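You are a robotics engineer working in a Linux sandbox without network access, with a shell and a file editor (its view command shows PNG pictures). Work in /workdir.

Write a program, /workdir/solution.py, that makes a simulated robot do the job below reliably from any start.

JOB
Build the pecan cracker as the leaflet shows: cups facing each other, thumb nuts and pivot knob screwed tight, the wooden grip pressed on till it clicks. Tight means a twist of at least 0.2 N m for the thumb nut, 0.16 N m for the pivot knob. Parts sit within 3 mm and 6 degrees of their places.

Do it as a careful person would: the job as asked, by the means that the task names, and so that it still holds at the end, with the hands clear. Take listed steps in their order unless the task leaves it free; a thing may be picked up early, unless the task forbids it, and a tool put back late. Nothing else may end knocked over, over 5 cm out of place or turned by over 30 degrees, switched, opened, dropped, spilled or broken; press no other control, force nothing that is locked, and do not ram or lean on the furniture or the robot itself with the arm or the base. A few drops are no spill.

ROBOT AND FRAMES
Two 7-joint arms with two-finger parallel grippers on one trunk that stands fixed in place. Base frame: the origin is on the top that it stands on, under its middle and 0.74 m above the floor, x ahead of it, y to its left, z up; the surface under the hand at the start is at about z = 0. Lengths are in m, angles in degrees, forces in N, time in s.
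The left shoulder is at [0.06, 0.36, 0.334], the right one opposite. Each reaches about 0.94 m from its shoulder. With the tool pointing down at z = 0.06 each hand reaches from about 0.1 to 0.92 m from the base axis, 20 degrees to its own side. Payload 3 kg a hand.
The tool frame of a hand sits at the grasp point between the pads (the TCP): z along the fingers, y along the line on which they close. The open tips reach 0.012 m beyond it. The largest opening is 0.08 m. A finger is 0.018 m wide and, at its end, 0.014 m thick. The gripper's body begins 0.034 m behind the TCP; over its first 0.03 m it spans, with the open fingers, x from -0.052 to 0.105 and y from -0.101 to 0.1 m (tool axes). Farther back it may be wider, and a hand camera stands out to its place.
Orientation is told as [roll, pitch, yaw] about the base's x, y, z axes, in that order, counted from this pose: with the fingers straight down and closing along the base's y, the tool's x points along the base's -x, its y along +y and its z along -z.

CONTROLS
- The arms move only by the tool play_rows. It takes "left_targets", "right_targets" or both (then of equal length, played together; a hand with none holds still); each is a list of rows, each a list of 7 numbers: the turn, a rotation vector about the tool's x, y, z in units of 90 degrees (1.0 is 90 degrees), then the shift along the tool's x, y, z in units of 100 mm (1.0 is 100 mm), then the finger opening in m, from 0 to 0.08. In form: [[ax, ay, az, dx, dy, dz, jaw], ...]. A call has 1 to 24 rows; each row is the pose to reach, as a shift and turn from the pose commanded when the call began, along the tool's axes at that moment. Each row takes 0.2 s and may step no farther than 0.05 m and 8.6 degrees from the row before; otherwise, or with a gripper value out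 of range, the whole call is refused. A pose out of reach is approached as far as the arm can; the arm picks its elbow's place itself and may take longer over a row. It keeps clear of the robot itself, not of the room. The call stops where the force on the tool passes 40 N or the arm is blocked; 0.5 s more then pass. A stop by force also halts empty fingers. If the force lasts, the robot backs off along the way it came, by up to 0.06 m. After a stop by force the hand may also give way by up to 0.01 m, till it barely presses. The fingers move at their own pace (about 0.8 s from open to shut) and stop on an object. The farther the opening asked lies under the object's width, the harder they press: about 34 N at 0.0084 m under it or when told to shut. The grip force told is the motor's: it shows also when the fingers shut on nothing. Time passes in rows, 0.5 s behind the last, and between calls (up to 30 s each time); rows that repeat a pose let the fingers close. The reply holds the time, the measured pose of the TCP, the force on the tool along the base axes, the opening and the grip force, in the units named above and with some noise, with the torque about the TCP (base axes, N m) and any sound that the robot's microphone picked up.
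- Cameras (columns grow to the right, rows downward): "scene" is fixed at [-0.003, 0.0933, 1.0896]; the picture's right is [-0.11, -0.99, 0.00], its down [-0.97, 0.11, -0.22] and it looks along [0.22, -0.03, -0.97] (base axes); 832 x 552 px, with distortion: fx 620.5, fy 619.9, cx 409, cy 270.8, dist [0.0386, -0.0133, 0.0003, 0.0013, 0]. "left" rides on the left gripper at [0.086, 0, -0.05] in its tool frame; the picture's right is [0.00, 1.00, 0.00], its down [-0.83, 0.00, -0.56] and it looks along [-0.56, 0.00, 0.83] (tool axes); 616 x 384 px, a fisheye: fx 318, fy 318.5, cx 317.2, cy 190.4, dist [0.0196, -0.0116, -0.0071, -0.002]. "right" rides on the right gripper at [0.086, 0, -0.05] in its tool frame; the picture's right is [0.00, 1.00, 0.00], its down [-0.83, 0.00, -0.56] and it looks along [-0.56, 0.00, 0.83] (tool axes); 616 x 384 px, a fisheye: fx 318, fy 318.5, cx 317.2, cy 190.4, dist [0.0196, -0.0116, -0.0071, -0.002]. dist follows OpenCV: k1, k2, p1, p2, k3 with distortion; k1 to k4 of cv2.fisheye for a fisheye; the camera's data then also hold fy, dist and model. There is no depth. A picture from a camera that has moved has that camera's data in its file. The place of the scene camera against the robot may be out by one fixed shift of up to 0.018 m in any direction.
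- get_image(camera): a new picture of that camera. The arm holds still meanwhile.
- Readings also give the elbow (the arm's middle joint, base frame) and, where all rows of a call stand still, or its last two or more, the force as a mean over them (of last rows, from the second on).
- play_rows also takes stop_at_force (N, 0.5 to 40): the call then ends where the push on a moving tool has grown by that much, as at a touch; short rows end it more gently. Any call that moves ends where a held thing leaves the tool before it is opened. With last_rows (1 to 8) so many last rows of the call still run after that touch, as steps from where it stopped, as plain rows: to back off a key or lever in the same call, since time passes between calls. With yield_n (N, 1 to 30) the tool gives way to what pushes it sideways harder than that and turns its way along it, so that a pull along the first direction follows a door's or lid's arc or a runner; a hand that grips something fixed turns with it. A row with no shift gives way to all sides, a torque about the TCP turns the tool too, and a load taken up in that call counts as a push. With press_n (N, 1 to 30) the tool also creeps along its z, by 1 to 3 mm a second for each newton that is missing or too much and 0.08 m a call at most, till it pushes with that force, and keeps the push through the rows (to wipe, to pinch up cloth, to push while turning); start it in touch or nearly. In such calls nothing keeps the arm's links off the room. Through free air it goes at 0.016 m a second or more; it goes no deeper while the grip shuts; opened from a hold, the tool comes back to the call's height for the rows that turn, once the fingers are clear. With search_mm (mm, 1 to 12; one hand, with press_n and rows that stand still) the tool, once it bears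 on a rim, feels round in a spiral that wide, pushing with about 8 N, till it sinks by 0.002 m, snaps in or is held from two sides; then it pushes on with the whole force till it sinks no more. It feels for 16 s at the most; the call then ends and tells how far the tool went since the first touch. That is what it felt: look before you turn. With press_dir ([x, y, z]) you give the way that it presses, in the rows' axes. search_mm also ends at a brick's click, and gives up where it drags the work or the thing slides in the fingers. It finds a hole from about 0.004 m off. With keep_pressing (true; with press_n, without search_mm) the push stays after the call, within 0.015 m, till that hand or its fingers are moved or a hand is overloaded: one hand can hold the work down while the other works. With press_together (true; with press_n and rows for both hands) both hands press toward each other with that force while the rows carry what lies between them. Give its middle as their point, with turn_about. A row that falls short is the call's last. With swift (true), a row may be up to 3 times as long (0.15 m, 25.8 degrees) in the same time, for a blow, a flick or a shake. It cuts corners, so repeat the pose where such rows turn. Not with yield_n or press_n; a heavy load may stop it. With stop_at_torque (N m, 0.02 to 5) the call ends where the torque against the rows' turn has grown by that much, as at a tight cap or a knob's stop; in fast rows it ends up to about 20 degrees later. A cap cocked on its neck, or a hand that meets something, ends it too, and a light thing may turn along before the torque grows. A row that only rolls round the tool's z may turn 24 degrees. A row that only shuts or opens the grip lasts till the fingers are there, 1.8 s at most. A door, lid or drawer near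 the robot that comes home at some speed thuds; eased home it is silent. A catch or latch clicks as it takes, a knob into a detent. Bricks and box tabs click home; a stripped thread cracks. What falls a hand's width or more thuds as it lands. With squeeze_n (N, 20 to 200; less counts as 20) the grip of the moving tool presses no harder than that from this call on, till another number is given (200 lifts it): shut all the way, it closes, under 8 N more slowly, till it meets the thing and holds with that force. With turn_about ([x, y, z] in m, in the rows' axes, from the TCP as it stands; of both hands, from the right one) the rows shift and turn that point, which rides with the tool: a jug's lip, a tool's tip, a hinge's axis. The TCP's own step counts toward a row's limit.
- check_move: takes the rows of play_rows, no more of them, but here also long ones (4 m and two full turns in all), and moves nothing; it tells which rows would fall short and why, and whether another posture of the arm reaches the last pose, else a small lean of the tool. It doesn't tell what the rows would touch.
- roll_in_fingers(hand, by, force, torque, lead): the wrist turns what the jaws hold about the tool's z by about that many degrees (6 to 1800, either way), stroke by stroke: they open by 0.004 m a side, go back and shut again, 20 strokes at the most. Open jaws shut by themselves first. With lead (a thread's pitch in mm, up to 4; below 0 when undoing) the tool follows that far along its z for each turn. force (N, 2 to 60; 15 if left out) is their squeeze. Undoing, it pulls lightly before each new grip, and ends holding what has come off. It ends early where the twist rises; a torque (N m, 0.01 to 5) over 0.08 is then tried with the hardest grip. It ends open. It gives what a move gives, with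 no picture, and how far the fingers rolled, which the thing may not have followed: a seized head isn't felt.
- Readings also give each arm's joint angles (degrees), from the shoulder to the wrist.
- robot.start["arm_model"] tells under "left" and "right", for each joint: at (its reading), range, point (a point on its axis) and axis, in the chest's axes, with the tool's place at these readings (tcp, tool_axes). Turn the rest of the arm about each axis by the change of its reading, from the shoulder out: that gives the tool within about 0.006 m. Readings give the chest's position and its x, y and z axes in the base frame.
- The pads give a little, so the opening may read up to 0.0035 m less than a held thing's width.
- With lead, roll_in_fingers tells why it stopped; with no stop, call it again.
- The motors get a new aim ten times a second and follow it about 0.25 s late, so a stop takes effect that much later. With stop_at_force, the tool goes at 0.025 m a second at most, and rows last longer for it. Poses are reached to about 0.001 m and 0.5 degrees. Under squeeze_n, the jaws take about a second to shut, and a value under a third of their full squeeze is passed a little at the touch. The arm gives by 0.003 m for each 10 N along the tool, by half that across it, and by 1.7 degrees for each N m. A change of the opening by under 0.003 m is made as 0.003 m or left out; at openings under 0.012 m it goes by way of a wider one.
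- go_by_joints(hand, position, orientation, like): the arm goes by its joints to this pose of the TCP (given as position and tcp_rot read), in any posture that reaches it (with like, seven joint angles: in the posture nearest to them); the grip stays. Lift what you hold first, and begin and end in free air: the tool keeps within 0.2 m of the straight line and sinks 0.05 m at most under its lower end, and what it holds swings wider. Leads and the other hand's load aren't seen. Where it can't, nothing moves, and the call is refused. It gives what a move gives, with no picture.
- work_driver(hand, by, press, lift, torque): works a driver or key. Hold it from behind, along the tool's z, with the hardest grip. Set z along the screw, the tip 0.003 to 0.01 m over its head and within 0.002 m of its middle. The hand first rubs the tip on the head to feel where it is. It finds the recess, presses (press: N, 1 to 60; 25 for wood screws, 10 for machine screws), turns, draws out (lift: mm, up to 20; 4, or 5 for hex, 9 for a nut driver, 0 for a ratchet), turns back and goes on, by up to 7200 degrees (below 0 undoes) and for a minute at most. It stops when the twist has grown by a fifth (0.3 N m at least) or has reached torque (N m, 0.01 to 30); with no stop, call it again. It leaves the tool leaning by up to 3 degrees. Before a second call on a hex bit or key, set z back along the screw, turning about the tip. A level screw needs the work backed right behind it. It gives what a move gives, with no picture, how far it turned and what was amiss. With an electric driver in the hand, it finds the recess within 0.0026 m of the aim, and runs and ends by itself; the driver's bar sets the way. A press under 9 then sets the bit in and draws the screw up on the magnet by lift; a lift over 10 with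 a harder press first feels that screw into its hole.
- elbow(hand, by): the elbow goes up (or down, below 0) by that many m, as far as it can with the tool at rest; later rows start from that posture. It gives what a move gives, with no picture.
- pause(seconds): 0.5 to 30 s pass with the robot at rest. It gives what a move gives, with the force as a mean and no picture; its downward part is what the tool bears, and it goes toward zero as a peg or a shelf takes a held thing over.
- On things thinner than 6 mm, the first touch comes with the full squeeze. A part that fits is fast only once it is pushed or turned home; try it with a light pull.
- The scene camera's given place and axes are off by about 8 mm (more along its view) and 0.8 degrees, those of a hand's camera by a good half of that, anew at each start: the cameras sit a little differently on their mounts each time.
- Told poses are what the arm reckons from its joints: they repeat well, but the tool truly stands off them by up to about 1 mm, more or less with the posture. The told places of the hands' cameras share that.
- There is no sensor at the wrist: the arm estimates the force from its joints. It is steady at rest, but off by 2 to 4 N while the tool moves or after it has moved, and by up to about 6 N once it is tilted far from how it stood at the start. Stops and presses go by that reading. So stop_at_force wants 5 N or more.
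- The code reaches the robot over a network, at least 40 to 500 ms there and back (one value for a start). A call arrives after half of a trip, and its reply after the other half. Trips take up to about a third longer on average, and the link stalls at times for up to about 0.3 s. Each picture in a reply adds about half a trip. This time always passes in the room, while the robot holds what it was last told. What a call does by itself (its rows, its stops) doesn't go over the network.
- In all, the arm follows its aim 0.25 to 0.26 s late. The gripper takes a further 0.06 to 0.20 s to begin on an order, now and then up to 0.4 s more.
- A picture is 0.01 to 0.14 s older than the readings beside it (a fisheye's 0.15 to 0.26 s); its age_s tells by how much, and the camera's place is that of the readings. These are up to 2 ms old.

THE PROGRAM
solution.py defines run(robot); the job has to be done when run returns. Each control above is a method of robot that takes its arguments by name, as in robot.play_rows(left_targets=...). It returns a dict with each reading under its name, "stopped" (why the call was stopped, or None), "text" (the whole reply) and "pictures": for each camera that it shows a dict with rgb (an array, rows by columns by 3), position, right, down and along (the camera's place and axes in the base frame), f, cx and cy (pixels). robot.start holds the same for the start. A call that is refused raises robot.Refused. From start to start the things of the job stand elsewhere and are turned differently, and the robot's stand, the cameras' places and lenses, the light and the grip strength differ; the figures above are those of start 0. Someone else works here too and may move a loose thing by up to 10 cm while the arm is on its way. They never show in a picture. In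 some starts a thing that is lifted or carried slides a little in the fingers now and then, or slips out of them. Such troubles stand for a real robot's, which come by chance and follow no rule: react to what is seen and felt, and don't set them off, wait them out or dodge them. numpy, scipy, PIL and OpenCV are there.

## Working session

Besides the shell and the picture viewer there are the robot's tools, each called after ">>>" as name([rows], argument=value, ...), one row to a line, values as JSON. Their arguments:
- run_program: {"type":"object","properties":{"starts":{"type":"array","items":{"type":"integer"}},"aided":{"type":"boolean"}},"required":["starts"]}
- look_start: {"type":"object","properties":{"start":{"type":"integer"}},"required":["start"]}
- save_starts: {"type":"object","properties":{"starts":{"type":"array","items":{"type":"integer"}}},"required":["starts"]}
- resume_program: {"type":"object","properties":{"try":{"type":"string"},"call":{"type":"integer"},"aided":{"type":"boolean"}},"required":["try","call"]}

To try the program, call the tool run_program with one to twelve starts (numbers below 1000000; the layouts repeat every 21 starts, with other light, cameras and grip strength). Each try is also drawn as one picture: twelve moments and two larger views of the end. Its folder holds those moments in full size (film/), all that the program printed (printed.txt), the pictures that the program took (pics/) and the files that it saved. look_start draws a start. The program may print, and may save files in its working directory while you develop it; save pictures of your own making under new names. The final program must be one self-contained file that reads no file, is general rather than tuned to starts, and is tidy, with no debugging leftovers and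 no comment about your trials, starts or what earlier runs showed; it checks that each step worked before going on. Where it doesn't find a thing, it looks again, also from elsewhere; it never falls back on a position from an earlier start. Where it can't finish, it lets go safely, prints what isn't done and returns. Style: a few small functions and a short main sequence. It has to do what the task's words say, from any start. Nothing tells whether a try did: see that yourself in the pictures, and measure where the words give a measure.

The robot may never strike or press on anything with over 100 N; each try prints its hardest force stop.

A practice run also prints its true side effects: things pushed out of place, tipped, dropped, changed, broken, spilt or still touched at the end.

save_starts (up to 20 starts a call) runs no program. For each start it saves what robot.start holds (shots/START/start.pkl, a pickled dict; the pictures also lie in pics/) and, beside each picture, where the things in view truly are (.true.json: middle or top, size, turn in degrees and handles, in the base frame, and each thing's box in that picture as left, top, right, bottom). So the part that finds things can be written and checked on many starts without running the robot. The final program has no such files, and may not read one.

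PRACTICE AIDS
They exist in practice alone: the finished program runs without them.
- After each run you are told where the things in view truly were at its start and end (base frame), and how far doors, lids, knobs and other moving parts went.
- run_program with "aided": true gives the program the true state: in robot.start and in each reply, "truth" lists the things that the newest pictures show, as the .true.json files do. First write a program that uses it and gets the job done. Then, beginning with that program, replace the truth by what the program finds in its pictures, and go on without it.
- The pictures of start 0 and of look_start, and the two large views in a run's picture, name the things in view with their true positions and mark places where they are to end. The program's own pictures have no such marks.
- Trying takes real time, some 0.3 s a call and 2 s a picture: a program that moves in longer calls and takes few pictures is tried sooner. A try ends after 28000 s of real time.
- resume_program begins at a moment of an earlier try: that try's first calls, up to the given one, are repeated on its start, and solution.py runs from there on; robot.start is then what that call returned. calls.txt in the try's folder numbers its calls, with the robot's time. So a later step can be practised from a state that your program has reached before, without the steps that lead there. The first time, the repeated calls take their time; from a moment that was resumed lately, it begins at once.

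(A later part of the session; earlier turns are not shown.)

```bash
cd /workdir && ls -la . src dev && cat src/a_geometry.py src/b_parts.py
```

```text
.:
total 68
drwxr-xr-x  9 agent agent  4096 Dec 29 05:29 .
drwxr-xr-x 22 root  root   4096 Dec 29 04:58 ..
drwxr-xr-x  2 agent agent  4096 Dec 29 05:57 dev
drwxr-xr-x  2 agent agent  4096 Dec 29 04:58 pics
drwxr-xr-x 20 agent agent  4096 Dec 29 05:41 runs
drwxr-xr-x 23 agent agent  4096 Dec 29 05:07 shots
-rw-r--r--  1 agent agent 29506 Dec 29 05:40 solution.py
drwxr-xr-x  2 agent agent  4096 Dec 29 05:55 src
drwxr-xr-x  3 agent agent  4096 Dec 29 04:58 start0
drwxr-xr-x  2 agent agent  4096 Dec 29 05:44 tmp

dev:
total 164
drwxr-xr-x 2 agent agent  4096 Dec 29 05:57 .
drwxr-xr-x 9 agent agent  4096 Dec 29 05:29 ..
-rw-r--r-- 1 agent agent   892 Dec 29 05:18 ba0.py
-rw-r--r-- 1 agent agent   320 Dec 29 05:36 build.py
-rw-r--r-- 1 agent agent   823 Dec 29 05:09 cam0.py
-rw-r--r-- 1 agent agent 50469 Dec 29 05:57 core.py
-rw-r--r-- 1 agent agent   504 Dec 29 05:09 e1.py
-rw-r--r-- 1 agent agent   617 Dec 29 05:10 e2.py
-rw-r--r-- 1 agent agent  1674 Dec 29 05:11 e3.py
-rw-r--r-- 1 agent agent  1589 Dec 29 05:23 e4.py
-rw-r--r-- 1 agent agent  7608 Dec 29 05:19 geo.py
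-rw-r--r-- 1 agent agent  2307 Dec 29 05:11 lib0.py
-rw-r--r-- 1 agent agent  1013 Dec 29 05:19 mb.py
-rw-r--r-- 1 agent agent  1804 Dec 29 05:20 mb2.py
-rw-r--r-- 1 agent agent  1014 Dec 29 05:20 mp.py
-rw-r--r-- 1 agent agent  2014 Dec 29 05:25 mp2.py
-rw-r--r-- 1 agent agent  3155 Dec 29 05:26 mp3.py
-rw-r--r-- 1 agent agent  1072 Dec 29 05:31 mp4.py
-rw-r--r-- 1 agent agent   696 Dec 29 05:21 mr.py
-rw-r--r-- 1 agent agent  2961 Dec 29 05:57 off.py
-rw-r--r-- 1 agent agent   828 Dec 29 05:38 spy.py
-rw-r--r-- 1 agent agent  1484 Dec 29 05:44 t1.py
-rw-r--r-- 1 agent agent  1683 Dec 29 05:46 t2.py
-rw-r--r-- 1 agent agent  1126 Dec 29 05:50 t3.py
-rw-r--r-- 1 agent agent   729 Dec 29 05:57 t4.py
-rw-r--r-- 1 agent agent  1479 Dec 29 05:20 tri.py
-rw-r--r-- 1 agent agent  2354 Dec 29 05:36 x1.py
-rw-r--r-- 1 agent agent  1296 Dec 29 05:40 x2.py

src:
total 72
drwxr-xr-x 2 agent agent  4096 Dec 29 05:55 .
drwxr-xr-x 9 agent agent  4096 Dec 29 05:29 ..
-rw-r--r-- 1 agent agent  6732 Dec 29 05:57 a_geometry.py
-rw-r--r-- 1 agent agent  5451 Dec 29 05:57 b_parts.py
-rw-r--r-- 1 agent agent 13643 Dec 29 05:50 c_vision.py
-rw-r--r-- 1 agent agent  9870 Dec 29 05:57 d_arms.py
-rw-r--r-- 1 agent agent  6207 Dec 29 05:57 e_room.py
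-rw-r--r-- 1 agent agent  5050 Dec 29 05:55 f_find.py
-rw-r--r-- 1 agent agent  3504 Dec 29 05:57 g_handle.py
"""Builds the pecan cracker.

The hand cameras are calibrated on the cracker's base, and the parts are found by fitting their solid models to
the pictures. Each part is then fetched by whichever arm reaches it, fitted in the leaflet's order and checked.
Models are written in mm; poses are 4 x 4 matrices in m.
"""
import copy
import itertools
from dataclasses import dataclass, field, replace

import cv2
import numpy as np
from scipy.spatial.distance import cdist
from scipy.spatial.transform import Rotation

MM = 1e-3
inv, norm = np.linalg.inv, np.linalg.norm


class Trouble(Exception):
    """A step did not work out; it may be tried again."""


# ---------------------------------------------------------------- geometry

def pose(point=(0, 0, 0), axes=np.eye(3)):
    T = np.eye(4)
    T[:3, :3], T[:3, 3] = axes, point
    return T


def shift(x=0, y=0, z=0):
    return pose(np.array([x, y, z]) * MM)


def turn(axes, degrees):
    return pose(axes=Rotation.from_euler(axes, degrees, degrees=True).as_matrix())


def nudge(v):
    """The pose of a small shift (m) and rotation vector (rad)."""
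    return pose(v[:3], Rotation.from_rotvec(v[3:6]).as_matrix())


def apply(T, points):
    return np.asarray(points) @ T[:3, :3].T + T[:3, 3]


def unit(v):
    return v / (norm(v, axis=-1, keepdims=True) + 1e-12)


def angle(T):
    return np.degrees(Rotation.from_matrix(T[:3, :3]).magnitude())


def heading(T):
    return np.degrees(np.arctan2(T[1, 0] - T[0, 1], T[0, 0] + T[1, 1]))


DOWN = turn('y', 180)


def hand_pose(point, yaw=0, tilt=0):
    """A tool pose with the fingers down; a positive tilt leans the hand away from its camera."""
    return pose(point) @ turn('z', yaw) @ turn('y', tilt) @ DOWN


def circle(x, y, d):
    a = np.radians(np.arange(0, 360, 15))
    return np.c_[x + d / 2 * np.cos(a), y + d / 2 * np.sin(a)]


def rectangle(x, y, w, h, r=0):
    corners = np.array([(1, 1), (-1, 1), (-1, -1), (1, -1)])[:, None] * (w / 2 - r, h / 2 - r)
    a = np.radians(np.arange(4)[:, None] * 90 + np.linspace(0, 90, 5 if r else 1))
    return (corners + r * np.stack([np.cos(a), np.sin(a)], -1)).reshape(-1, 2) + (x, y)


def level(outline, z):
    return np.c_[outline, np.full(len(outline), z)] * MM


def box(x, y, w, h, z0, z1, r=0):
    """A solid is a stack of rings of corner points."""
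    return np.stack([level(rectangle(x, y, w, h, r), z) for z in (z0, z1)])


def lathe(x, y, *profile):
    return np.stack([level(circle(x, y, d), z) for z, d in profile])


def rod(x, y, d, z0, z1):
    return lathe(x, y, (z0, d), (z1, d))


def pin(x, y, d, z0, z1, chamfer, tip):
    return lathe(x, y, (z0, d), (z1 - chamfer, d), (z1, tip))


def face_normals(solid):
    """Outward normals by band and side, with the end faces as the first and the last band."""
    sides = unit(np.cross(np.roll(solid[:-1], -1, 1) - solid[:-1], solid[1:] - solid[:-1]))
    ends = [unit(np.cross(ring - ring[0], np.roll(ring, -1, 0) - ring[0]).sum(0)) for ring in solid[[0, -1]]]
    return np.concatenate([-ends[0] + 0 * sides[:1], sides, ends[1] + 0 * sides[:1]])


class Model:
    """Convex solids and the rims of their holes, with points sampled along all edges."""

    def __init__(self, solids, rims=(), spacing=2 * MM):
        self.solids, self.rims, self.planes = solids, rims, []
        edges = []
        for number, solid in enumerate(solids):
            n = face_normals(solid)
            normals = np.vstack([n[0, :1], n[1:-1].reshape(-1, 3), n[-1, :1]])
            self.planes.append((normals, (solid.reshape(-1, 3) @ normals.T).max(0)))
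            edges += [(solid, np.roll(solid, -1, 1), n[:-1], n[1:], number),
                      (solid[:-1], solid[1:], np.roll(n[1:-1], 1, 1), n[1:-1], number)]
        for rim, normal in rims:
            n = 0 * rim + normal
            edges.append((rim, np.roll(rim, -1, 0), n, n, -1))
        a, b, n1, n2 = (np.concatenate([e[k].reshape(-1, 3) for e in edges]) for k in range(4))
        owner = np.concatenate([np.full(e[0].size // 3, e[4]) for e in edges])
        length = norm(b - a, axis=1)
        count = np.maximum(1, np.round(length / spacing)).astype(int)
        i = np.repeat(np.arange(len(a)), count)
        along = np.concatenate([(np.arange(k) + 0.5) / k for k in count])
        self.points, self.tangents = a[i] + (b - a)[i] * along[:, None], unit(b - a)[i]
        self.n1, self.n2, self.owner, self.length = n1[i], n2[i], owner[i], (length / count)[i]
        self.sharp = ((self.n1 * self.n2).sum(1) < 0.6) | (self.owner < 0)
        self.middle = (self.points.min(0) + self.points.max(0)) / 2
        # Edges on which a solid stands are blurred by shadows and mirror images, so they count less.
        outward = unit(self.n1 + self.n2)
        foot = (np.minimum(self.n1[:, 2], self.n2[:, 2]) < -0.99) & (self.owner >= 0)
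        self.trust = np.where(foot, 0.2, 1)
        self.probes = self.points + 0.3 * MM * outward * np.where(foot[:, None], (1, 1, -1), 1)

    def hides(self, points, eye, owner=-1):
        """Which of the points lie in a solid, or behind one as seen from the eye."""
        hidden = np.zeros(len(points), bool)
        for number, (normals, offsets) in enumerate(self.planes):
            here, there = points @ normals.T - offsets, eye @ normals.T - offsets
            t = here / (here - there + 1e-12)
            enter = np.where(here > 0, np.where(there < 0, t, 2), 0).max(1)
            leave = np.where((here <= 0) & (there > 0), t, 1).min(1)
            hidden |= (enter < leave) & (owner != number)
        return hidden

    def visible(self, eye):
        """The indices of the points on outlines and sharp edges that the eye sees."""
        front1, front2 = (((eye - self.points) * n).sum(1) > 0 for n in (self.n1, self.n2))
        i = np.flatnonzero((front1 != front2) | (front1 & self.sharp))
        return i[~self.hides(self.probes[i], eye, self.owner[i])]


def skin(solids, spacing):
    """Points spread over the solids' surfaces."""
    quads = []
    for solid in solids:
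        closed = np.concatenate([0 * solid[:1] + solid[0].mean(0), solid, 0 * solid[:1] + solid[-1].mean(0)])
        turned = np.roll(closed, -1, 1)
        quads += list(np.stack([closed[:-1], turned[:-1], closed[1:], turned[1:]], 2).reshape(-1, 4, 3))
    points = []
    for a, b, c, d in quads:
        u, v = (np.linspace(0, 1, 2 + int(max(norm(e), norm(f)) / spacing))
                for e, f in ((b - a, d - c), (c - a, d - b)))
        u, v = u[:, None, None], v[None, :, None]
        points.append(((a + (b - a) * u) * (1 - v) + (c + (d - c) * u) * v).reshape(-1, 3))
    points = np.vstack(points)
    return points[np.unique(np.round(points / (0.7 * spacing)), axis=0, return_index=True)[1]]
# ---------------------------------------------------------------- the kit

UP = np.array([0, 0, 1.0])
ONE_WAY = [np.eye(4)]
TWO_WAYS = [turn('z', a) for a in (0, 180)]
ANY_WAY = [turn('z', a) for a in range(0, 360, 15)]


@dataclass(eq=False)
class Thing:
    name: str
    model: Model
    colour: str                     # of its first solids, one word each
    turns: list                     # the turns about its z that leave it alike
    seat: np.ndarray = None         # its place on the base
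    entry: float = 0                # how far over its seat it meets its guide, mm
    pinch: tuple = None             # x, y, z of the finger tips as it lies, when it is taken to be fitted, mm
    yaws: tuple = (0,)              # the hand's yaws that suit the pinch
    width: float = 0                # between the jaws, mm
    pitch: float = 0                # of its thread, mm
    torque: float = 0               # the twist that counts as tight, N m
    lying: np.ndarray = field(default_factory=lambda: np.eye(4))
    pose: np.ndarray = None
    fitted: bool = False

    def lies_on_side(self):
        return self.lying[2, 2] < 0.9

    def middle(self):
        return apply(self.pose, self.model.middle)

    def error(self, T, target):
        """How far one pose is from another, in mm and degrees, leaving out turns that make no difference."""
        off = inv(target) @ T
        distance = norm(apply(off, self.model.middle) - self.model.middle) / MM
        if self.turns is ANY_WAY:
            return distance, np.degrees(np.arccos(np.clip(off[2, 2], -1, 1)))
        return distance, min(angle(off @ other) for other in self.turns)

    def is_near(self, T, target, mm, degrees):
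        return all(np.less(self.error(T, target), (mm, degrees)))


def holes(z, d, *places):
    return [(level(circle(x, y, d), z), UP) for x, y in places]


def ring(d, height, hole):
    return Model([rod(0, 0, d, 0, height)], holes(height, hole, (0, 0)))


def cup(x0, x1, z):
    return apply(shift(z=z) @ turn('y', 90), rod(0, 0, 17.7, x0, x1))


def base_model():
    solids = [box(0, 0, 300, 160, 0, 19), box(0, 0, 279.6, 139.7, 19, 27), box(18.3, 0, 52.5, 19, 27, 38.6),
              pin(-104.1, 0, 6, 27, 68.5, 1.9, 4.1), rod(110, 42, 12, 27, 57), pin(110, 42, 7.6, 57, 66.8, 1.9, 6),
              box(110, -60, 38.8, 11.7, 27, 47)]
    for s in (-1, 1):
        solids += [box(12.9, s * 24.75, 29.6, 30.1, 27, 57.3), pin(12.9, s * 28, 6, 57.3, 76, 1.9, 4.1),
                   box(-106.2, s * 23.25, 35.2, 4.5, 27, 31.6), box(-54.1, s * 48.6, 35.4, 4.6, 27, 31.6),
                   box(-81.6, s * 37, 2.3, 11.4, 27, 31.6), box(-26.6, s * 37, 2.3, 11.4, 27, 31.6),
                   box(110 + s * 22.1, -60, 5.4, 11.7, 27, 54.8)]
    return Model(solids, spacing=3 * MM)


def leaflet_model():
    sheet = apply(shift(y=-96) @ turn('x', 55), box(0, 161, 420, 322, -2, 0))
    return Model([sheet], spacing=8 * MM)


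def kit():
    """The parts in the leaflet's order."""
    pan = Model([np.stack([level(rectangle(0, 0, 47, 87, 5), 0), level(rectangle(0, 0, 50, 90, 5.5), 11)])],
                [(level(rectangle(0, 0, 46.8, 86.6, 4), 11), UP)])
    anvil = Model([box(0, 0, 40, 40, 0, 32, 3.2), cup(20, 30, 20.6)], holes(32, 7.9, (0, 0)))
    ram = Model([box(0, 0, 89, 17.7, 0, 18), cup(-54.7, -44.5, 9), pin(34.8, 0, 8, 18, 34.2, 3.2, 3.9)])
    keeper = Model([box(0, 0, 30, 80, 0, 8, 3)], holes(8, 7.8, (0, -28), (0, 28)))
    lever = Model([rod(0, 0, 32, 0, 10), box(0, -86, 15.7, 148, 0, 10)]
                  + [pin(0, y, 8, 10, 26, 3.3, 3.8) for y in (-42, -150)], holes(10, 12.8, (0, 0)))
    link = Model([box(0, 0, 75, 20, 0, 8, 5)], holes(8, 9.5, (-27.5, 0), (27.5, 0)))
    grip = Model([lathe(0, 0, (0, 17.9), (6, 17.7), (15, 23.8), (23.6, 28), (33, 25.7), (39, 17.2))],
                 [(level(circle(0, 0, 9), 0), -UP)])
    guard = Model([box(0, 0, 41, 81, 40.5, 42.5), rod(0, 0, 13.7, 42.5, 56.7)]
                  + [box(0, y, 41, 2, 0, 40.5) for y in (-39.5, 39.5)])
    nuts = [Thing('thumb nut', ring(25.6, 14, 6.4), 'brass', ANY_WAY, seat, entry, (0, 0, 3), (0,), 26, 1, 0.2)
            for seat, entry in ((shift(-104.1, 0, 59), 9.5), (shift(12.9, 28, 65.3), 10.7),
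                                (shift(12.9, -28, 65.3), 10.7))]
    return [
        Thing('shell pan', pan, 'steel', TWO_WAYS, shift(-54.1, 0, 27), 5, (0, 18, 6), (90, -90), 50),
        Thing('anvil', anvil, 'red brass', ONE_WAY, shift(-104.1, 0, 27), 41.5, (0, 0, 14), (0, 180), 40),
        Thing('ram', ram, 'steel brass', ONE_WAY, shift(20.2, 0, 38.6), 19, (20, 0, 4), (0, 180), 18),
        Thing('keeper plate', keeper, 'black', TWO_WAYS, shift(12.9, 0, 57.3), 19, (0, 0, 2), (90,), 30),
        *nuts,
        Thing('spacer', ring(28, 20, 12.9), 'white', ANY_WAY, shift(110, 42, 27), 40, (0, 0, 9), (0,), 28),
        Thing('lever', lever, 'red', ONE_WAY, shift(110, 42, 47), 20, (0, -66, 2), (90, -90), 16),
        Thing('pivot knob', ring(33.6, 15, 8.5), 'black', ANY_WAY, shift(110, 42, 57), 9.8, (0, 0, 3), (0,), 34,
              1.25, 0.16),
        Thing('toggle link', link, 'steel', TWO_WAYS, shift(82.5, 0, 57), 16, (0, 0, 2), (0,), 20),
        Thing('grip', grip, 'brown', ANY_WAY, shift(110, -108, 57), 16, (4, 0, 3), (0,), 28,
              lying=shift(z=14) @ turn('y', 90) @ shift(z=-20)),
        Thing('shell guard', guard, 'orange', TWO_WAYS, shift(-54.1, 0, 28.5), 10, (0, 0, 45), (0, 45, 90, 135), 14)]
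```

```bash
cd /workdir && cat src/c_vision.py
```

```text
# ---------------------------------------------------------------- seeing

COLOURS = {'steel': ((-0.17, 0.27, 0.1), (0.08, 0.11, 0.45)), 'white': ((-0.13, 0.2, 0.3), (0.08, 0.1, 0.4)),
           'black': ((-0.17, 0.3, -0.9), (0.1, 0.14, 0.4)), 'brown': ((0.19, 0.14, -0.75), (0.14, 0.13, 0.45)),
           'red': ((0.8, 0.21, -0.7), (0.3, 0.2, 0.5)), 'orange': ((0.37, -0.35, -0.1), (0.16, 0.22, 0.5)),
           'brass': ((0.06, -0.7, -0.15), (0.14, 0.28, 0.6)), 'green': ((-0.55, 0.13, -0.4), (0.2, 0.2, 0.7))}
CORNERS = np.array(list(itertools.product((-1, 1), repeat=3)))
CELL = 2 * MM
TABLE = CELL * np.stack(np.meshgrid(np.arange(-60, 392), np.arange(-344, 344)), -1)


def edge_field(image):
    """Per pixel the gradient's doubled angle as a vector, of length near 1 on a clear edge."""
    gx, gy = (cv2.Sobel(image, -1, *order, scale=1 / 8) for order in ((1, 0), (0, 1)))
    xx, yy, xy = (cv2.transform(g, np.ones((1, 3))) for g in (gx * gx, gy * gy, gx * gy))
    return np.dstack([xx - yy, 2 * xy]) / (xx + yy + 30)[..., None]


def doubled(normals):
    return np.c_[normals[:, 0] ** 2 - normals[:, 1] ** 2, 2 * normals[:, 0] * normals[:, 1]]


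def sample(image, at):
    if not at.size:
        return np.zeros((*at.shape[:-1], 1))
    flat = at.reshape(len(at), -1, 2).astype(np.float32)
    values = cv2.remap(image, flat, None, cv2.INTER_LINEAR, borderMode=cv2.BORDER_REPLICATE)
    return values.reshape(*at.shape[:-1], -1)


def tones(image):
    """Per pixel how much redder, bluer and brighter it is than the wooden table, on a log scale."""
    r, g, b = np.log(image + 4).transpose(2, 0, 1)
    tone = np.dstack([r - g, b - g, g])
    wood = (abs(r - g - 0.18) < 0.11) & (abs(b - g + 0.25) < 0.17) & (g > 4)
    return tone - np.median(tone[wood if wood.any() else ~wood], 0)


def likeness(tone, colour):
    middle, spread = np.float32(COLOURS[colour])
    return np.exp(-0.5 * (((tone - middle) / spread) ** 2).sum(-1) ** 2 / 4)


class View:
    """A picture from a hand camera."""

    def __init__(self, picture, arm):
        self.lens, self.arm, self.tool = picture, arm, arm.tool
        axes = np.c_[picture['right'], picture['down'], picture['along']]
        self.told = pose(picture['position'], Rotation.from_matrix(axes).as_matrix())
        self.image = cv2.GaussianBlur(picture['rgb'].astype(np.float32), (0, 0), 0.6)
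        self.edges, self.tones = edge_field(self.image), tones(self.image)
        self.load = [(arm.load, arm.tool @ arm.held)] if arm.load else []
        lens = cv2.circle(np.zeros(self.image.shape[:2], np.float32), (int(picture['cx']), int(picture['cy'])),
                          int(picture['f']), 1, -1)
        self.clear = np.pad(lens[4:-4, 4:-4], 4)
        for middle, half in zip(*np.array(hand_boxes(arm.width))[:, -6:]):
            corners = self.pixels(apply(self.tool, middle + (half + MM) * CORNERS))
            cv2.fillConvexPoly(self.clear, cv2.convexHull(corners.astype(np.int32)), 0)

    @property
    def camera(self):
        return self.told @ self.arm.mount

    def project(self, local):
        """The pixels of points that are given in the camera's frame."""
        lens, r = self.lens, np.hypot(local[..., 0], local[..., 1]) + 1e-9
        t = np.minimum(np.arctan2(r, local[..., 2]), 1.3)
        scale = t * np.polyval([*lens['dist'][::-1], 1], t * t) / r
        return local[..., :2] * scale[..., None] * (lens['f'], lens['fy']) + (lens['cx'], lens['cy'])

    def pixels(self, points):
        return self.project(apply(inv(self.camera), points))

    def shows(self, points, thing=None, others=()):
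        """Which of the thing's points are in the picture, with no finger and no other thing before them."""
        free = sample(self.clear, self.pixels(points))[:, 0] > 0.5
        for other, T in self.load + [(other, other.pose) for other in others]:
            if other is not thing and free.any():
                free[free] = ~other.model.hides(apply(inv(T), points[free]), apply(inv(T), self.camera[:3, 3]))
        return free

    def stencil(self, colour):
        """The same view with nothing but the patches of one colour in it."""
        view = copy.copy(self)
        patches = likeness(cv2.GaussianBlur(self.tones, (0, 0), 1), colour) > 0.2
        view.image = cv2.GaussianBlur(np.dstack([patches] * 3) * np.float32(100), (0, 0), 1)
        view.edges = edge_field(view.image)
        return view


class Outline:
    """The edges of a thing as they should appear in a view; place(x) is its pose in the camera's frame."""

    def __init__(self, view, thing, place, x, others):
        model, C = thing.model, place(x)
        i = model.visible(inv(C)[:3, 3])
        i = i[view.shows(apply(view.camera @ C, model.probes[i]), thing, others)]
        self.view, self.at = view, view.project(apply(C, model.points[i]))
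        along = view.project(apply(C, model.points[i] + model.tangents[i] * model.length[i, None])) - self.at
        self.normals = unit(along)[:, ::-1] * (1, -1)
        self.weights = np.minimum(norm(along, axis=1), 6) * model.trust[i]
        self.slopes = np.stack([view.project(apply(place(x + step), model.points[i])) - self.at
                                for step in 1e-6 * np.eye(len(x))], -1) / 1e-6

    def scores(self, changes, blur=0):
        """How many pixels of edge would be borne out after each of the changes to x."""
        edges = cv2.GaussianBlur(self.view.edges, (0, 0), blur) if blur > 0.5 else self.view.edges
        at = self.at + (changes @ self.slopes.reshape(-1, changes.shape[1]).T).reshape(len(changes), -1, 2)
        return sample(edges, at).reshape(len(changes), -1) @ (doubled(self.normals) * self.weights[:, None]).ravel()

    def offsets(self, reach):
        """How far along their normals the nearest edges in the picture lie, and how clear these are."""
        steps, tangents = np.arange(-reach - 1, reach + 1.1, 0.5), self.normals[:, ::-1] * (1, -1)
        across = self.at[:, None] + self.normals[:, None] * steps[:, None]
        profile = sum(sample(self.view.image, across + k * tangents[:, None]) for k in (-1, 0, 1)) / 3
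        rise = norm(profile[:, 2:] - profile[:, :-2], axis=-1)
        before, here, after, steps = rise[:, :-2], rise[:, 1:-1], rise[:, 2:], steps[2:-2]
        merit = ((here >= before) & (here > after)) * np.minimum(here, 25) * np.exp(-(steps / reach) ** 2)
        best = np.arange(len(merit)), merit.argmax(1)
        a, b, c = before[best], here[best], after[best]
        return (steps[best[1]] + 0.25 * np.clip((a - c) / (a - 2 * b + c - 1e-9), -1, 1),
                np.clip((b - 2.5) / 8, 0, 1) * (merit[best] > 0))


def scatter_search(outlines, spread):
    """The change that fits best among random ones of this spread, narrowed down in rounds."""
    random, best = np.random.default_rng(0), np.zeros((1, len(spread)))
    pixels = np.median(np.concatenate([norm(o.slopes * spread, axis=(1, 2)) for o in outlines]))
    for scale, count in ((1, 2000), (0.3, 40), (0.1, 30)):
        changes = (best[:, None] + scale * spread * random.normal(size=(len(best), count, len(spread))))
        changes = np.vstack([best, *changes])
        scores = sum(o.scores(changes, 0.12 * scale * pixels) for o in outlines)
        best = changes[np.argsort(-scores * (1 - 0.01 * ((changes / spread) ** 2).sum(1)))[:20]]
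    return best[0]


def align(thing, views, place, spread, others=(), reaches=(3, 3, 2, 2), search=True):
    """Fits x so that place(view, x) puts the thing's edges on those of the views.

    Returns x, which is taken to be within about the spread, and the share of the edges that are borne out.
    """
    def outlines():
        found = [Outline(view, thing, lambda y: place(view, y), x, others) for view in views]
        return [o for o in found if len(o.at)]

    x = np.zeros(len(spread))
    seen = outlines()
    if search and seen:
        x = scatter_search(seen, spread)
    for reach in reaches:
        seen = outlines()
        if not seen:
            return x, 0
        J = np.vstack([(o.slopes * o.normals[..., None]).sum(1) for o in seen])
        offsets, clear = np.hstack([o.offsets(reach) for o in seen])
        weights, change = 0.15 * clear * np.concatenate([o.weights for o in seen]), 0 * x
        for softness in (0.6, 0.4, 0.3, 0.25, 0.25):
            w = weights / (1 + ((J @ change - offsets) / (softness * reach)) ** 2) ** 2
            change = np.linalg.solve(J.T @ (J * w[:, None]) + np.diag(spread ** -2), J.T @ (w * offsets) - x / spread ** 2)
        x = x + change
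    return x, sum(o.scores(change[None])[0] for o in seen) / (sum(o.weights.sum() for o in seen) + 20)


def spread_of(mm, degrees):
    return np.r_[np.ones(3) * mm * MM, np.radians(np.ones(3) * degrees)] + 1e-7


def fit(thing, T, views, mm, degrees, others=(), frame=None):
    """The thing's pose near T and its support; it may be off by mm along and degrees about the frame's axes."""
    frame = pose(apply(T, thing.model.middle)) if frame is None else frame
    rest = inv(frame) @ T
    x, support = align(thing, views, lambda view, x: inv(view.camera) @ frame @ nudge(x) @ rest,
                       spread_of(mm, degrees), others)
    return frame @ nudge(x) @ rest, support


def mosaic(views, z):
    """The edge field and the tones over the table at height z, as a blend of the views."""
    coarse = cv2.resize(TABLE, None, fx=0.25, fy=0.25)
    points, total, weights = np.dstack([coarse, np.full(coarse.shape[:2], z)]), 0, 1e-3
    for view in views:
        at = cv2.resize(np.float32(view.pixels(points)), None, fx=4, fy=4)
        weight = cv2.resize(np.float32(unit(points - view.camera[:3, 3])[..., 2] ** 6), None, fx=4, fy=4)
        weight = sample(view.clear, at) * weight[..., None]
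        total = total + weight * np.dstack([edge_field(sample(view.image, at)), sample(view.tones, at)])
        weights = weights + weight
    return total / weights


def top_outline(thing, lying):
    """The height of the thing's main outline from above, with its points, directions and outward normals."""
    model = thing.model
    i = model.visible(apply(inv(lying), 10 * UP))
    z = apply(lying, model.points[i])[:, 2]
    height = max(z[z < 0.06], key=lambda h: model.length[i][abs(z - h) < 2 * MM].sum())
    i = i[abs(z - height) < 8 * MM]
    flat = [v @ lying[:2, :3].T for v in (model.tangents[i], model.n1[i] + model.n2[i])]
    return height, apply(lying, model.points[i])[:, :2], unit(flat[0]), unit(flat[1])


def proposals(thing, lying, views, count):
    """The likeliest poses of a thing that lies so on the table, by its outline and its colour."""
    height, points, tangents, outward = top_outline(thing, lying)
    layers = mosaic(views, height)
    layers = np.dstack([layers[..., :2], likeness(layers[..., 2:], thing.colour.split()[0])])
    middle = (points.min(0) + points.max(0)) / 2
    reach = int(norm(points - middle, axis=1).max() / CELL) + 4
    layers = cv2.GaussianBlur(np.pad(layers, ((reach, reach), (reach, reach), (0, 0))), (0, 0), 0.3 + reach / 60)
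    period = 360 / len(thing.turns) if lying[2, 2] > 0.9 else 360
    found = []
    for yaw in np.arange(0, period, max(140 / reach, 3)):
        R, template = turn('z', yaw)[:2, :2], np.zeros((2 * reach + 1, 2 * reach + 1, 3), np.float32)
        for offset, values in ((0, np.c_[-doubled(tangents @ R.T), 0 * points[:, 0]]), (-3, UP / 2), (4, -UP / 2)):
            x, y = np.rint((points - middle + offset * MM * outward) @ R.T / CELL).astype(int).T + reach
            np.add.at(template, (y, x), values)
        scores = cv2.matchTemplate(layers, template, cv2.TM_CCORR)
        for _ in range(count):
            _, score, _, (x, y) = cv2.minMaxLoc(scores)
            cv2.circle(scores, (x, y), 8, 0, -1)
            found.append((score, pose((*TABLE[y, x] - R @ middle, 0)) @ turn('z', yaw) @ lying))
    best = []
    for _, T in sorted(found, key=lambda item: -item[0]):
        if len(best) < count and not any(thing.is_near(T, other, 20, 25) for other in best):
            best.append(T)
    return best


def nearest(views, thing, T, count=3):
    """The views that show the most of a thing at this pose."""
    points = apply(T, thing.model.points[::5])
    merit = [view.shows(points, thing).mean() ** 2 / norm(view.camera[:3, 3] - points.mean(0)) for view in views]
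    return [views[i] for i in np.argsort(merit)[::-1][:count] if merit[i] > 0]


def hue_match(thing, T, views, others=()):
    """How well the colours just inside the thing's edges are its own, from 0 to 1."""
    model, colours = thing.model, thing.colour.split()
    shares = np.zeros(len(colours))
    for view in views:
        i = model.visible(apply(inv(T), view.camera[:3, 3]))
        i = i[view.shows(apply(T, model.probes[i]), thing, others)]
        for solid, colour in enumerate(colours):
            k = i[model.owner[i] == solid]
            if len(k) > 5:
                inside = apply(T, model.points[k] - 2.5 * MM * unit(model.n1[k] + model.n2[k]))
                shares[solid] = max(shares[solid], likeness(sample(view.tones, view.pixels(inside)), colour).mean())
    return np.minimum(1, 2.5 * shares).mean()


def sightings(thing, views, others=(), count=6):
    """Where a thing may lie on the table: a list of (merit, pose), the best first."""
    found = []
    for guess in proposals(thing, thing.lying, views, count):
        close = nearest(views, thing, guess)
        T, support = fit(thing, guess, close, (2, 2, 0.3), (0, 0, 4), others)
        found.append((support * (0.4 + 0.6 * hue_match(thing, T, close, others)), T))
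    return sorted(found, key=lambda item: -item[0])
```

```bash
cd /workdir && cat src/d_arms.py src/e_room.py
```

```text
# ---------------------------------------------------------------- the arms

def hand_boxes(opening):
    """The middles and half sizes of the boxes that make up a hand, in its own frame."""
    w = opening / 2
    spans = [(-20, 20, -103, 103, -60, -34), (-28, 28, -103, 103, -107, -55), (-54, -28, -17, 17, -81, -42),
             (72, 113, -16, 16, -84, -47), (25, 85, -16, 16, -100, -68), (-48, 48, -92, 92, -145, -105)]
    for s in (-1, 1):
        spans += [(-9, 9, s * w, s * (w + 14), -6, 12), (-10, 10, s * w, s * (w + 20), -15, -6),
                  (-10.5, 10.5, s * w, s * (w + 26), -34, -15)]
    spans = np.reshape(spans, (-1, 3, 2)) * MM
    return spans.mean(2), abs(spans[..., 1] - spans[..., 0]) / 2


def gap_to_boxes(tools, boxes, balls):
    """For each tool pose, how far the boxes stay from the balls (x, y, z, radius)."""
    gaps = np.full(len(tools), 0.1)
    for i, tool in enumerate(tools):
        local = (balls[:, :3] - tool[:3, 3]) @ tool[:3, :3]
        near = norm(local - (0, 0, -0.06), axis=1) - balls[:, 3] < 0.2
        if near.any():
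            outside = np.maximum(abs(local[near, None] - boxes[0]) - boxes[1], 0)
            gaps[i] = (norm(outside, axis=2).min(1) - balls[near, 3]).min()
    return gaps


def lowest(tools, boxes):
    rise = tools[:, 2, :3]
    return tools[:, 2, 3] + (rise @ boxes[0].T - abs(rise) @ boxes[1].T).min(1)


def as_balls(points, radius=0):
    return np.c_[points, np.full(len(points), radius)]


def stand():
    """Balls that cover the arms' feet and the pole between them."""
    solids = [lathe(0, 0, (0, 100), (50, 100), (90, 80)), box(-25, 0, 190, 50, 88, 112)]
    for y in (-360, 360):
        solids += [box(19, y, 226, 190, 0, 18, 45), rod(60, y, 116, 100, 400),
                   np.stack([level(rectangle(19, y, 216, 170, 60), 18), level(rectangle(35, y, 166, 116, 55), 140)])]
    pole = as_balls(np.linspace((-0.01, 0, 0.11), (-0.17, 0, 0.9), 50), 0.02)
    return np.vstack([as_balls(skin(solids, 10 * MM), 2 * MM), pole])


class Arm:
    """One arm with its gripper and camera."""

    def __init__(self, robot, side):
        self.robot, self.side, self.sign = robot, side, 1 if side == 'left' else -1
        model, chest = robot.start['arm_model'][side], np.array(robot.start['chest position'])
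        self.zero, self.limits = np.array(model['at']), np.array(model['range']).T
        self.pivots, self.axes = model['point'] + chest, unit(np.array(model['axis']))
        self.home = pose(model['tcp'] + chest, Rotation.from_matrix(np.array(model['tool_axes']).T).as_matrix())
        self.shape = self.link_balls()
        self.mount, self.opening, self.load, self.held = np.eye(4), 80, None, None
        rest = hand_pose((0.42, 0.5 * self.sign, 0.42))
        self.rest = self.solve(rest[None], np.array(self.seeds(rest)[:1], float))[0][0]
        self.read(robot.start)

    def link_balls(self):
        """Balls along the links: the joint that carries each, its place and its radius."""
        shoulder, _, upper, elbow, wrist, _, flange = self.pivots
        axes, hub = self.axes, flange + 0.107 * -self.home[:3, 2]
        chains = [(1, shoulder - 0.07 * axes[1], shoulder + 0.07 * axes[1], 0.062), (2, shoulder, upper, 0.065),
                  (3, elbow - 0.06 * axes[3], elbow + 0.06 * axes[3], 0.062), (4, elbow, wrist, 0.07),
                  (4, wrist - 0.075 * axes[5], wrist + 0.075 * axes[5], 0.057),
                  (5, hub + 0.04 * self.home[:3, 2], hub - 0.04 * self.home[:3, 2], 0.052)]
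        return np.array([(joint, *point, radius) for joint, a, b, radius in chains
                         for point in np.linspace(a, b, 2 + int(norm(b - a) / 0.045))])

    def frames(self, q):
        """How each link has moved since the start, for each row of joint angles."""
        T = np.tile(np.eye(4), (len(q), 7, 1, 1))
        turns = np.radians(q - self.zero)[..., None] * self.axes
        T[..., :3, :3] = Rotation.from_rotvec(turns.reshape(-1, 3)).as_matrix().reshape(-1, 7, 3, 3)
        T[..., :3, 3] = self.pivots - (T[..., :3, :3] @ self.pivots[..., None])[..., 0]
        for joint in range(1, 7):
            T[:, joint] = T[:, joint - 1] @ T[:, joint]
        return T

    def tools(self, q):
        return self.frames(q)[:, 6] @ self.home

    def balls(self, q):
        T = self.frames(q)[:, self.shape[:, 0].astype(int)]
        middles = (T[..., :3, :3] @ self.shape[:, 1:4, None])[..., 0] + T[..., :3, 3]
        return np.concatenate([middles, 0 * middles[..., :1] + self.shape[:, 4:]], -1)

    def link_gaps(self, q, obstacles):
        """For each posture, how far the links from the elbow on stay from the obstacles and the table."""
        tall = obstacles[obstacles[:, 2] > 0.04]
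        return np.array([min(((cdist(b[:, :3], tall[:, :3]) - tall[:, 3]).min(1) - b[:, 3]).min(),
                             (b[:, 2] - b[:, 3]).min() - 0.04) for b in self.balls(q)[:, self.shape[:, 0] > 2]])

    def solve(self, goals, q):
        """Joint angles near q for each goal, and whether they reach it well within the joints' ranges."""
        low, high = self.limits + ((5,), (-5,))
        for step in range(25):
            T = self.frames(q)
            tools = T[:, 6] @ self.home
            twist = Rotation.from_matrix(goals[:, :3, :3] @ tools[:, :3, :3].transpose(0, 2, 1)).as_rotvec()
            error = np.c_[goals[:, :3, 3] - tools[:, :3, 3], 0.3 * twist]
            axes = (T[..., :3, :3] @ self.axes[..., None])[..., 0]
            pivots = (T[..., :3, :3] @ self.pivots[..., None])[..., 0] + T[..., :3, 3]
            J = np.concatenate([np.cross(axes, tools[:, None, :3, 3] - pivots), 0.3 * axes], 2)
            J[:, :6] *= np.where((q[:, :6] <= low[:6]) | (q[:, :6] >= high[:6]), 0.1, 1)[..., None]
            change = J @ np.linalg.solve(J.transpose(0, 2, 1) @ J + 1e-4 * np.eye(6), error[..., None])
            change = np.degrees(change[..., 0])
            if step == 0:
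                change = np.outer(np.degrees((twist * axes[:, 6]).sum(1)), np.arange(7) == 6)
            q = q + change * np.minimum(1, (25 if step else 180) / (abs(change).max(1, keepdims=True) + 1e-9))
            q[:, :6] = np.clip(q[:, :6], low[:6], high[:6])
        q[:, 6] = (q[:, 6] - self.limits[0, 6]) % 360 + self.limits[0, 6]
        return q, (norm(error, axis=1) < 0.5 * MM) & (q[:, 6] > low[6]) & (q[:, 6] < high[6])

    def seeds(self, goal):
        x, y, _ = goal[:3, 3] - 0.2 * goal[:3, 2] - self.pivots[0]
        bearing = np.degrees(np.arctan2(y, x)) * self.axes[0, 2]
        return [(bearing - swing, 25, swing, 120, roll, 60, -45)
                for swing, roll in ((0, 0), (40, 0), (-40, 0), (80, 0), (-80, 0), (0, 90), (0, -90))]

    def strain(self, q):
        """Grows as a posture gets awkward or nears the end of a joint's range."""
        room = np.minimum(q - self.limits[0], self.limits[1] - q)
        return (np.exp(-(room - 5) / 8).sum(-1) + (q[..., 2] / 120) ** 2 + (q[..., 4] / 120) ** 2
                + np.exp(-(q[..., 3] - 35) / 10))

    def read(self, reply):
        get = lambda name: np.array(reply[f'{self.side}_{name}'])
        self.tool = pose(get('position')) @ turn('xyz', get('tcp_rot')) @ DOWN
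        self.q, self.width, self.force = get('joint angles'), get('width') / MM, get('contact_force')
        return reply

    def call(self, control, **arguments):
        try:
            return self.read(getattr(self.robot, control)(**arguments))
        except self.robot.Refused as refusal:
            raise Trouble(f'{control} was refused: {refusal}') from None

    def rows(self, goal, step):
        """Rows along the straight way to the goal, at most step mm apart."""
        way = inv(self.tool) @ goal
        twist = Rotation.from_matrix(way[:3, :3]).as_rotvec(degrees=True)
        count = np.clip(np.ceil(max(norm(way[:3, 3]) / MM / step, norm(twist) / 7)), 1, 24)
        return [[*(t * twist / 90).tolist(), *(t * way[:3, 3] * 10).tolist(), self.opening * MM]
                for t in np.arange(1, count + 1) / count]

    def play(self, rows, **options):
        return self.call('play_rows', **{f'{self.side}_targets': rows}, **options)

    def slide(self, goal, step=20, **options):
        """Goes straight to the goal, and returns whether nothing stopped it."""
        return not self.play(self.rows(goal, step), **options)['stopped']

    def move(self, goal, within=2, **options):
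        """Goes straight to the goal, and corrects until it is within so many mm."""
        for _ in range(4):
            if not self.slide(goal, **options):
                raise Trouble('the hand met something')
            miss = norm(self.tool[:3, 3] - goal[:3, 3]) / MM
            if miss < within:
                return
        if miss > 2:
            raise Trouble('the hand does not reach there')

    def jaws(self, opening):
        self.opening = float(np.clip(opening, 0, 80))
        self.play(self.rows(self.tool, 1))

    def swing(self, q):
        goal = self.tools(q[None])[0]
        orientation = Rotation.from_matrix((goal @ DOWN)[:3, :3]).as_euler('xyz', degrees=True)
        reply = self.call('go_by_joints', hand=self.side, position=goal[:3, 3].tolist(),
                          orientation=orientation.tolist(), like=q.tolist())
        if reply['stopped']:
            raise Trouble('the arm was stopped: ' + reply['stopped'])

    def boxes(self):
        """The hand with its load."""
        middles, halves = hand_boxes(self.width)
        if self.load:
            corners = apply(self.held, self.load.model.points)
            low, high = corners.min(0), corners.max(0)
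            middles, halves = np.vstack([middles, (low + high) / 2]), np.vstack([halves, (high - low) / 2])
        return middles, halves

    def look(self):
        return View(self.robot.get_image(camera=self.side)['pictures'][self.side], self)
# ---------------------------------------------------------------- getting about

@dataclass
class Way:
    """A tool pose with an opening (mm), and the posture q from which an arm goes straight down to it."""
    arm: Arm
    goal: np.ndarray
    opening: float = 80
    cost: float = 0
    hold: object = None
    q: np.ndarray = None


def cheapest(ways):
    return sorted(ways, key=lambda way: way.cost)


class Room:
    """The robot and what it knows of the things round it."""

    def __init__(self, robot):
        self.arms, self.stand, self.parts = [Arm(robot, side) for side in ('left', 'right')], stand(), kit()
        self.base = Thing('base', base_model(), 'green', ONE_WAY)
        self.leaflet = Thing('leaflet', leaflet_model(), 'white', ONE_WAY)
        self.skins = {thing: skin(thing.model.solids, (16 if thing is self.leaflet else 6) * MM)
                      for thing in (self.base, self.leaflet, *self.parts)}

    def other(self, arm):
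        return self.arms[arm is self.arms[0]]

    def seat(self, part):
        return self.base.pose @ part.seat

    def fitted(self):
        return [part for part in self.parts if part.fitted]

    def set_base(self, T):
        for part in self.fitted():
            part.pose = T @ inv(self.base.pose) @ part.pose
        self.base.pose = T

    def obstacles(self, arm, skip=None, parked=False):
        """Balls for everything that this arm has to keep off; the other arm as it stands, or parked."""
        other = self.other(arm)
        q = (other.rest if parked else other.q)[None]
        hand = as_balls(apply(other.tools(q)[0], np.outer(np.linspace(0, -0.1, 3), UP)), 0.11)
        things = [as_balls(apply(thing.pose, points), 6 * MM * (thing is self.leaflet))
                  for thing, points in self.skins.items()
                  if thing.pose is not None and thing not in (skip, arm.load, other.load)]
        return np.vstack([self.stand, other.balls(q)[0], hand, *things])

    def feasible(self, wishes, rise, margin, skip=None):
        """Those of an arm's ways that are open from rise mm above, with their postures, the best first."""
        arm = wishes[0].arm
        obstacles, free = self.obstacles(arm, skip, parked=True), []
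        for way in wishes:
            boxes, gap = hand_boxes(way.opening), 100
            for height in np.linspace(0, rise, 1 + int(rise / 25)):
                if gap > margin:
                    gap = min(gap, gap_to_boxes([shift(z=height) @ way.goal], boxes, obstacles)[0] / MM)
            if gap > margin and lowest(way.goal[None], boxes) > 0.5 * MM:
                free.append(replace(way, cost=way.cost + 3 * np.exp((margin - gap) / 2)))
        if not free:
            return []
        seeds = np.array([arm.seeds(way.goal) for way in free], float)
        which = np.repeat(np.arange(len(free)), seeds.shape[1])
        goals = np.array([way.goal for way in free])[which]
        low, reached = arm.solve(goals, seeds.reshape(-1, 7))
        high, reached_high = arm.solve(shift(z=rise) @ goals, low)
        strain = np.maximum(arm.strain(low), arm.strain(high))
        for i in sorted(np.flatnonzero(reached & reached_high), key=strain.__getitem__):
            way = free[which[i]]
            if way.q is None and arm.link_gaps(np.array([low[i], high[i]]), obstacles).min() > 0:
                way.q, way.cost = high[i], way.cost + strain[i]
        return cheapest(way for way in free if way.q is not None)

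    def is_clear(self, arm, a, b, obstacles):
        """Whether the arm can swing from posture a to b without coming near anything."""
        q = np.linspace(a, b, 3 + int(abs(b - a).max() / 4))
        tools, boxes = arm.tools(q), arm.boxes()
        points = tools[:, :3, 3]
        straight = np.linspace(points[0], points[-1], 30)
        if cdist(points, straight).min(1).max() > 0.17 or points[:, 2].min() < points[[0, -1], 2].min() - 0.04:
            return False
        gaps = np.min([gap_to_boxes(tools, boxes, obstacles), arm.link_gaps(q, obstacles) + 0.01,
                       lowest(tools, boxes)], 0)
        return gaps.min() >= min(0.02, 0.8 * gaps[0], 0.8 * gaps[-1])

    def routes(self, arm, q):
        """Lists of postures that lead to q: the direct one, then higher and wider ones."""
        ends = np.array([arm.q, q])
        yield [q]
        for height in (0.2, 0.33):
            tools = arm.tools(ends)
            tools[:, 2, 3] = np.maximum(tools[:, 2, 3], height)
            raised, reached = arm.solve(tools, ends)
            first, last = np.where(reached[:, None], raised, ends)
            yield from ([first, q], [last, q], [first, last, q])
            for share in (0.5, 0, 1):
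                hub = np.r_[(first[0] + first[2] + last[0] + last[2]) / 2, -10, 0, 135, 0, 55,
                            first[6] + share * (last[6] - first[6])]
                yield from ([hub, q], [first, hub, q], [hub, last, q], [first, hub, last, q])

    def travel(self, arm, q):
        obstacles = self.obstacles(arm)
        for route in self.routes(arm, q):
            if all(self.is_clear(arm, a, b, obstacles) for a, b in zip([arm.q] + route, route)):
                for posture in route:
                    if abs(posture - arm.q).max() > 0.5:
                        arm.swing(posture)
                return
        raise Trouble('there is no free way for the arm')

    def park(self, arm):
        if abs(arm.q - arm.rest).max() > 10:
            self.travel(arm, arm.rest)

    def go(self, ways):
        """Takes the first of the ways that is open, and returns it."""
        trouble = Trouble('the place is out of reach')
        for way in ways[:4]:
            self.park(self.other(way.arm))
            try:
                self.travel(way.arm, way.q)
                return way
            except Trouble as error:
                trouble = error
        raise trouble

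    def look_from(self, arm, goals):
        """A picture from one of the goals, in a list that is empty if none can be reached."""
        try:
            self.go(self.feasible([Way(arm, goal, cost=k) for k, goal in enumerate(goals)], 0, 15))
        except Trouble:
            return []
        return [arm.look()]
```

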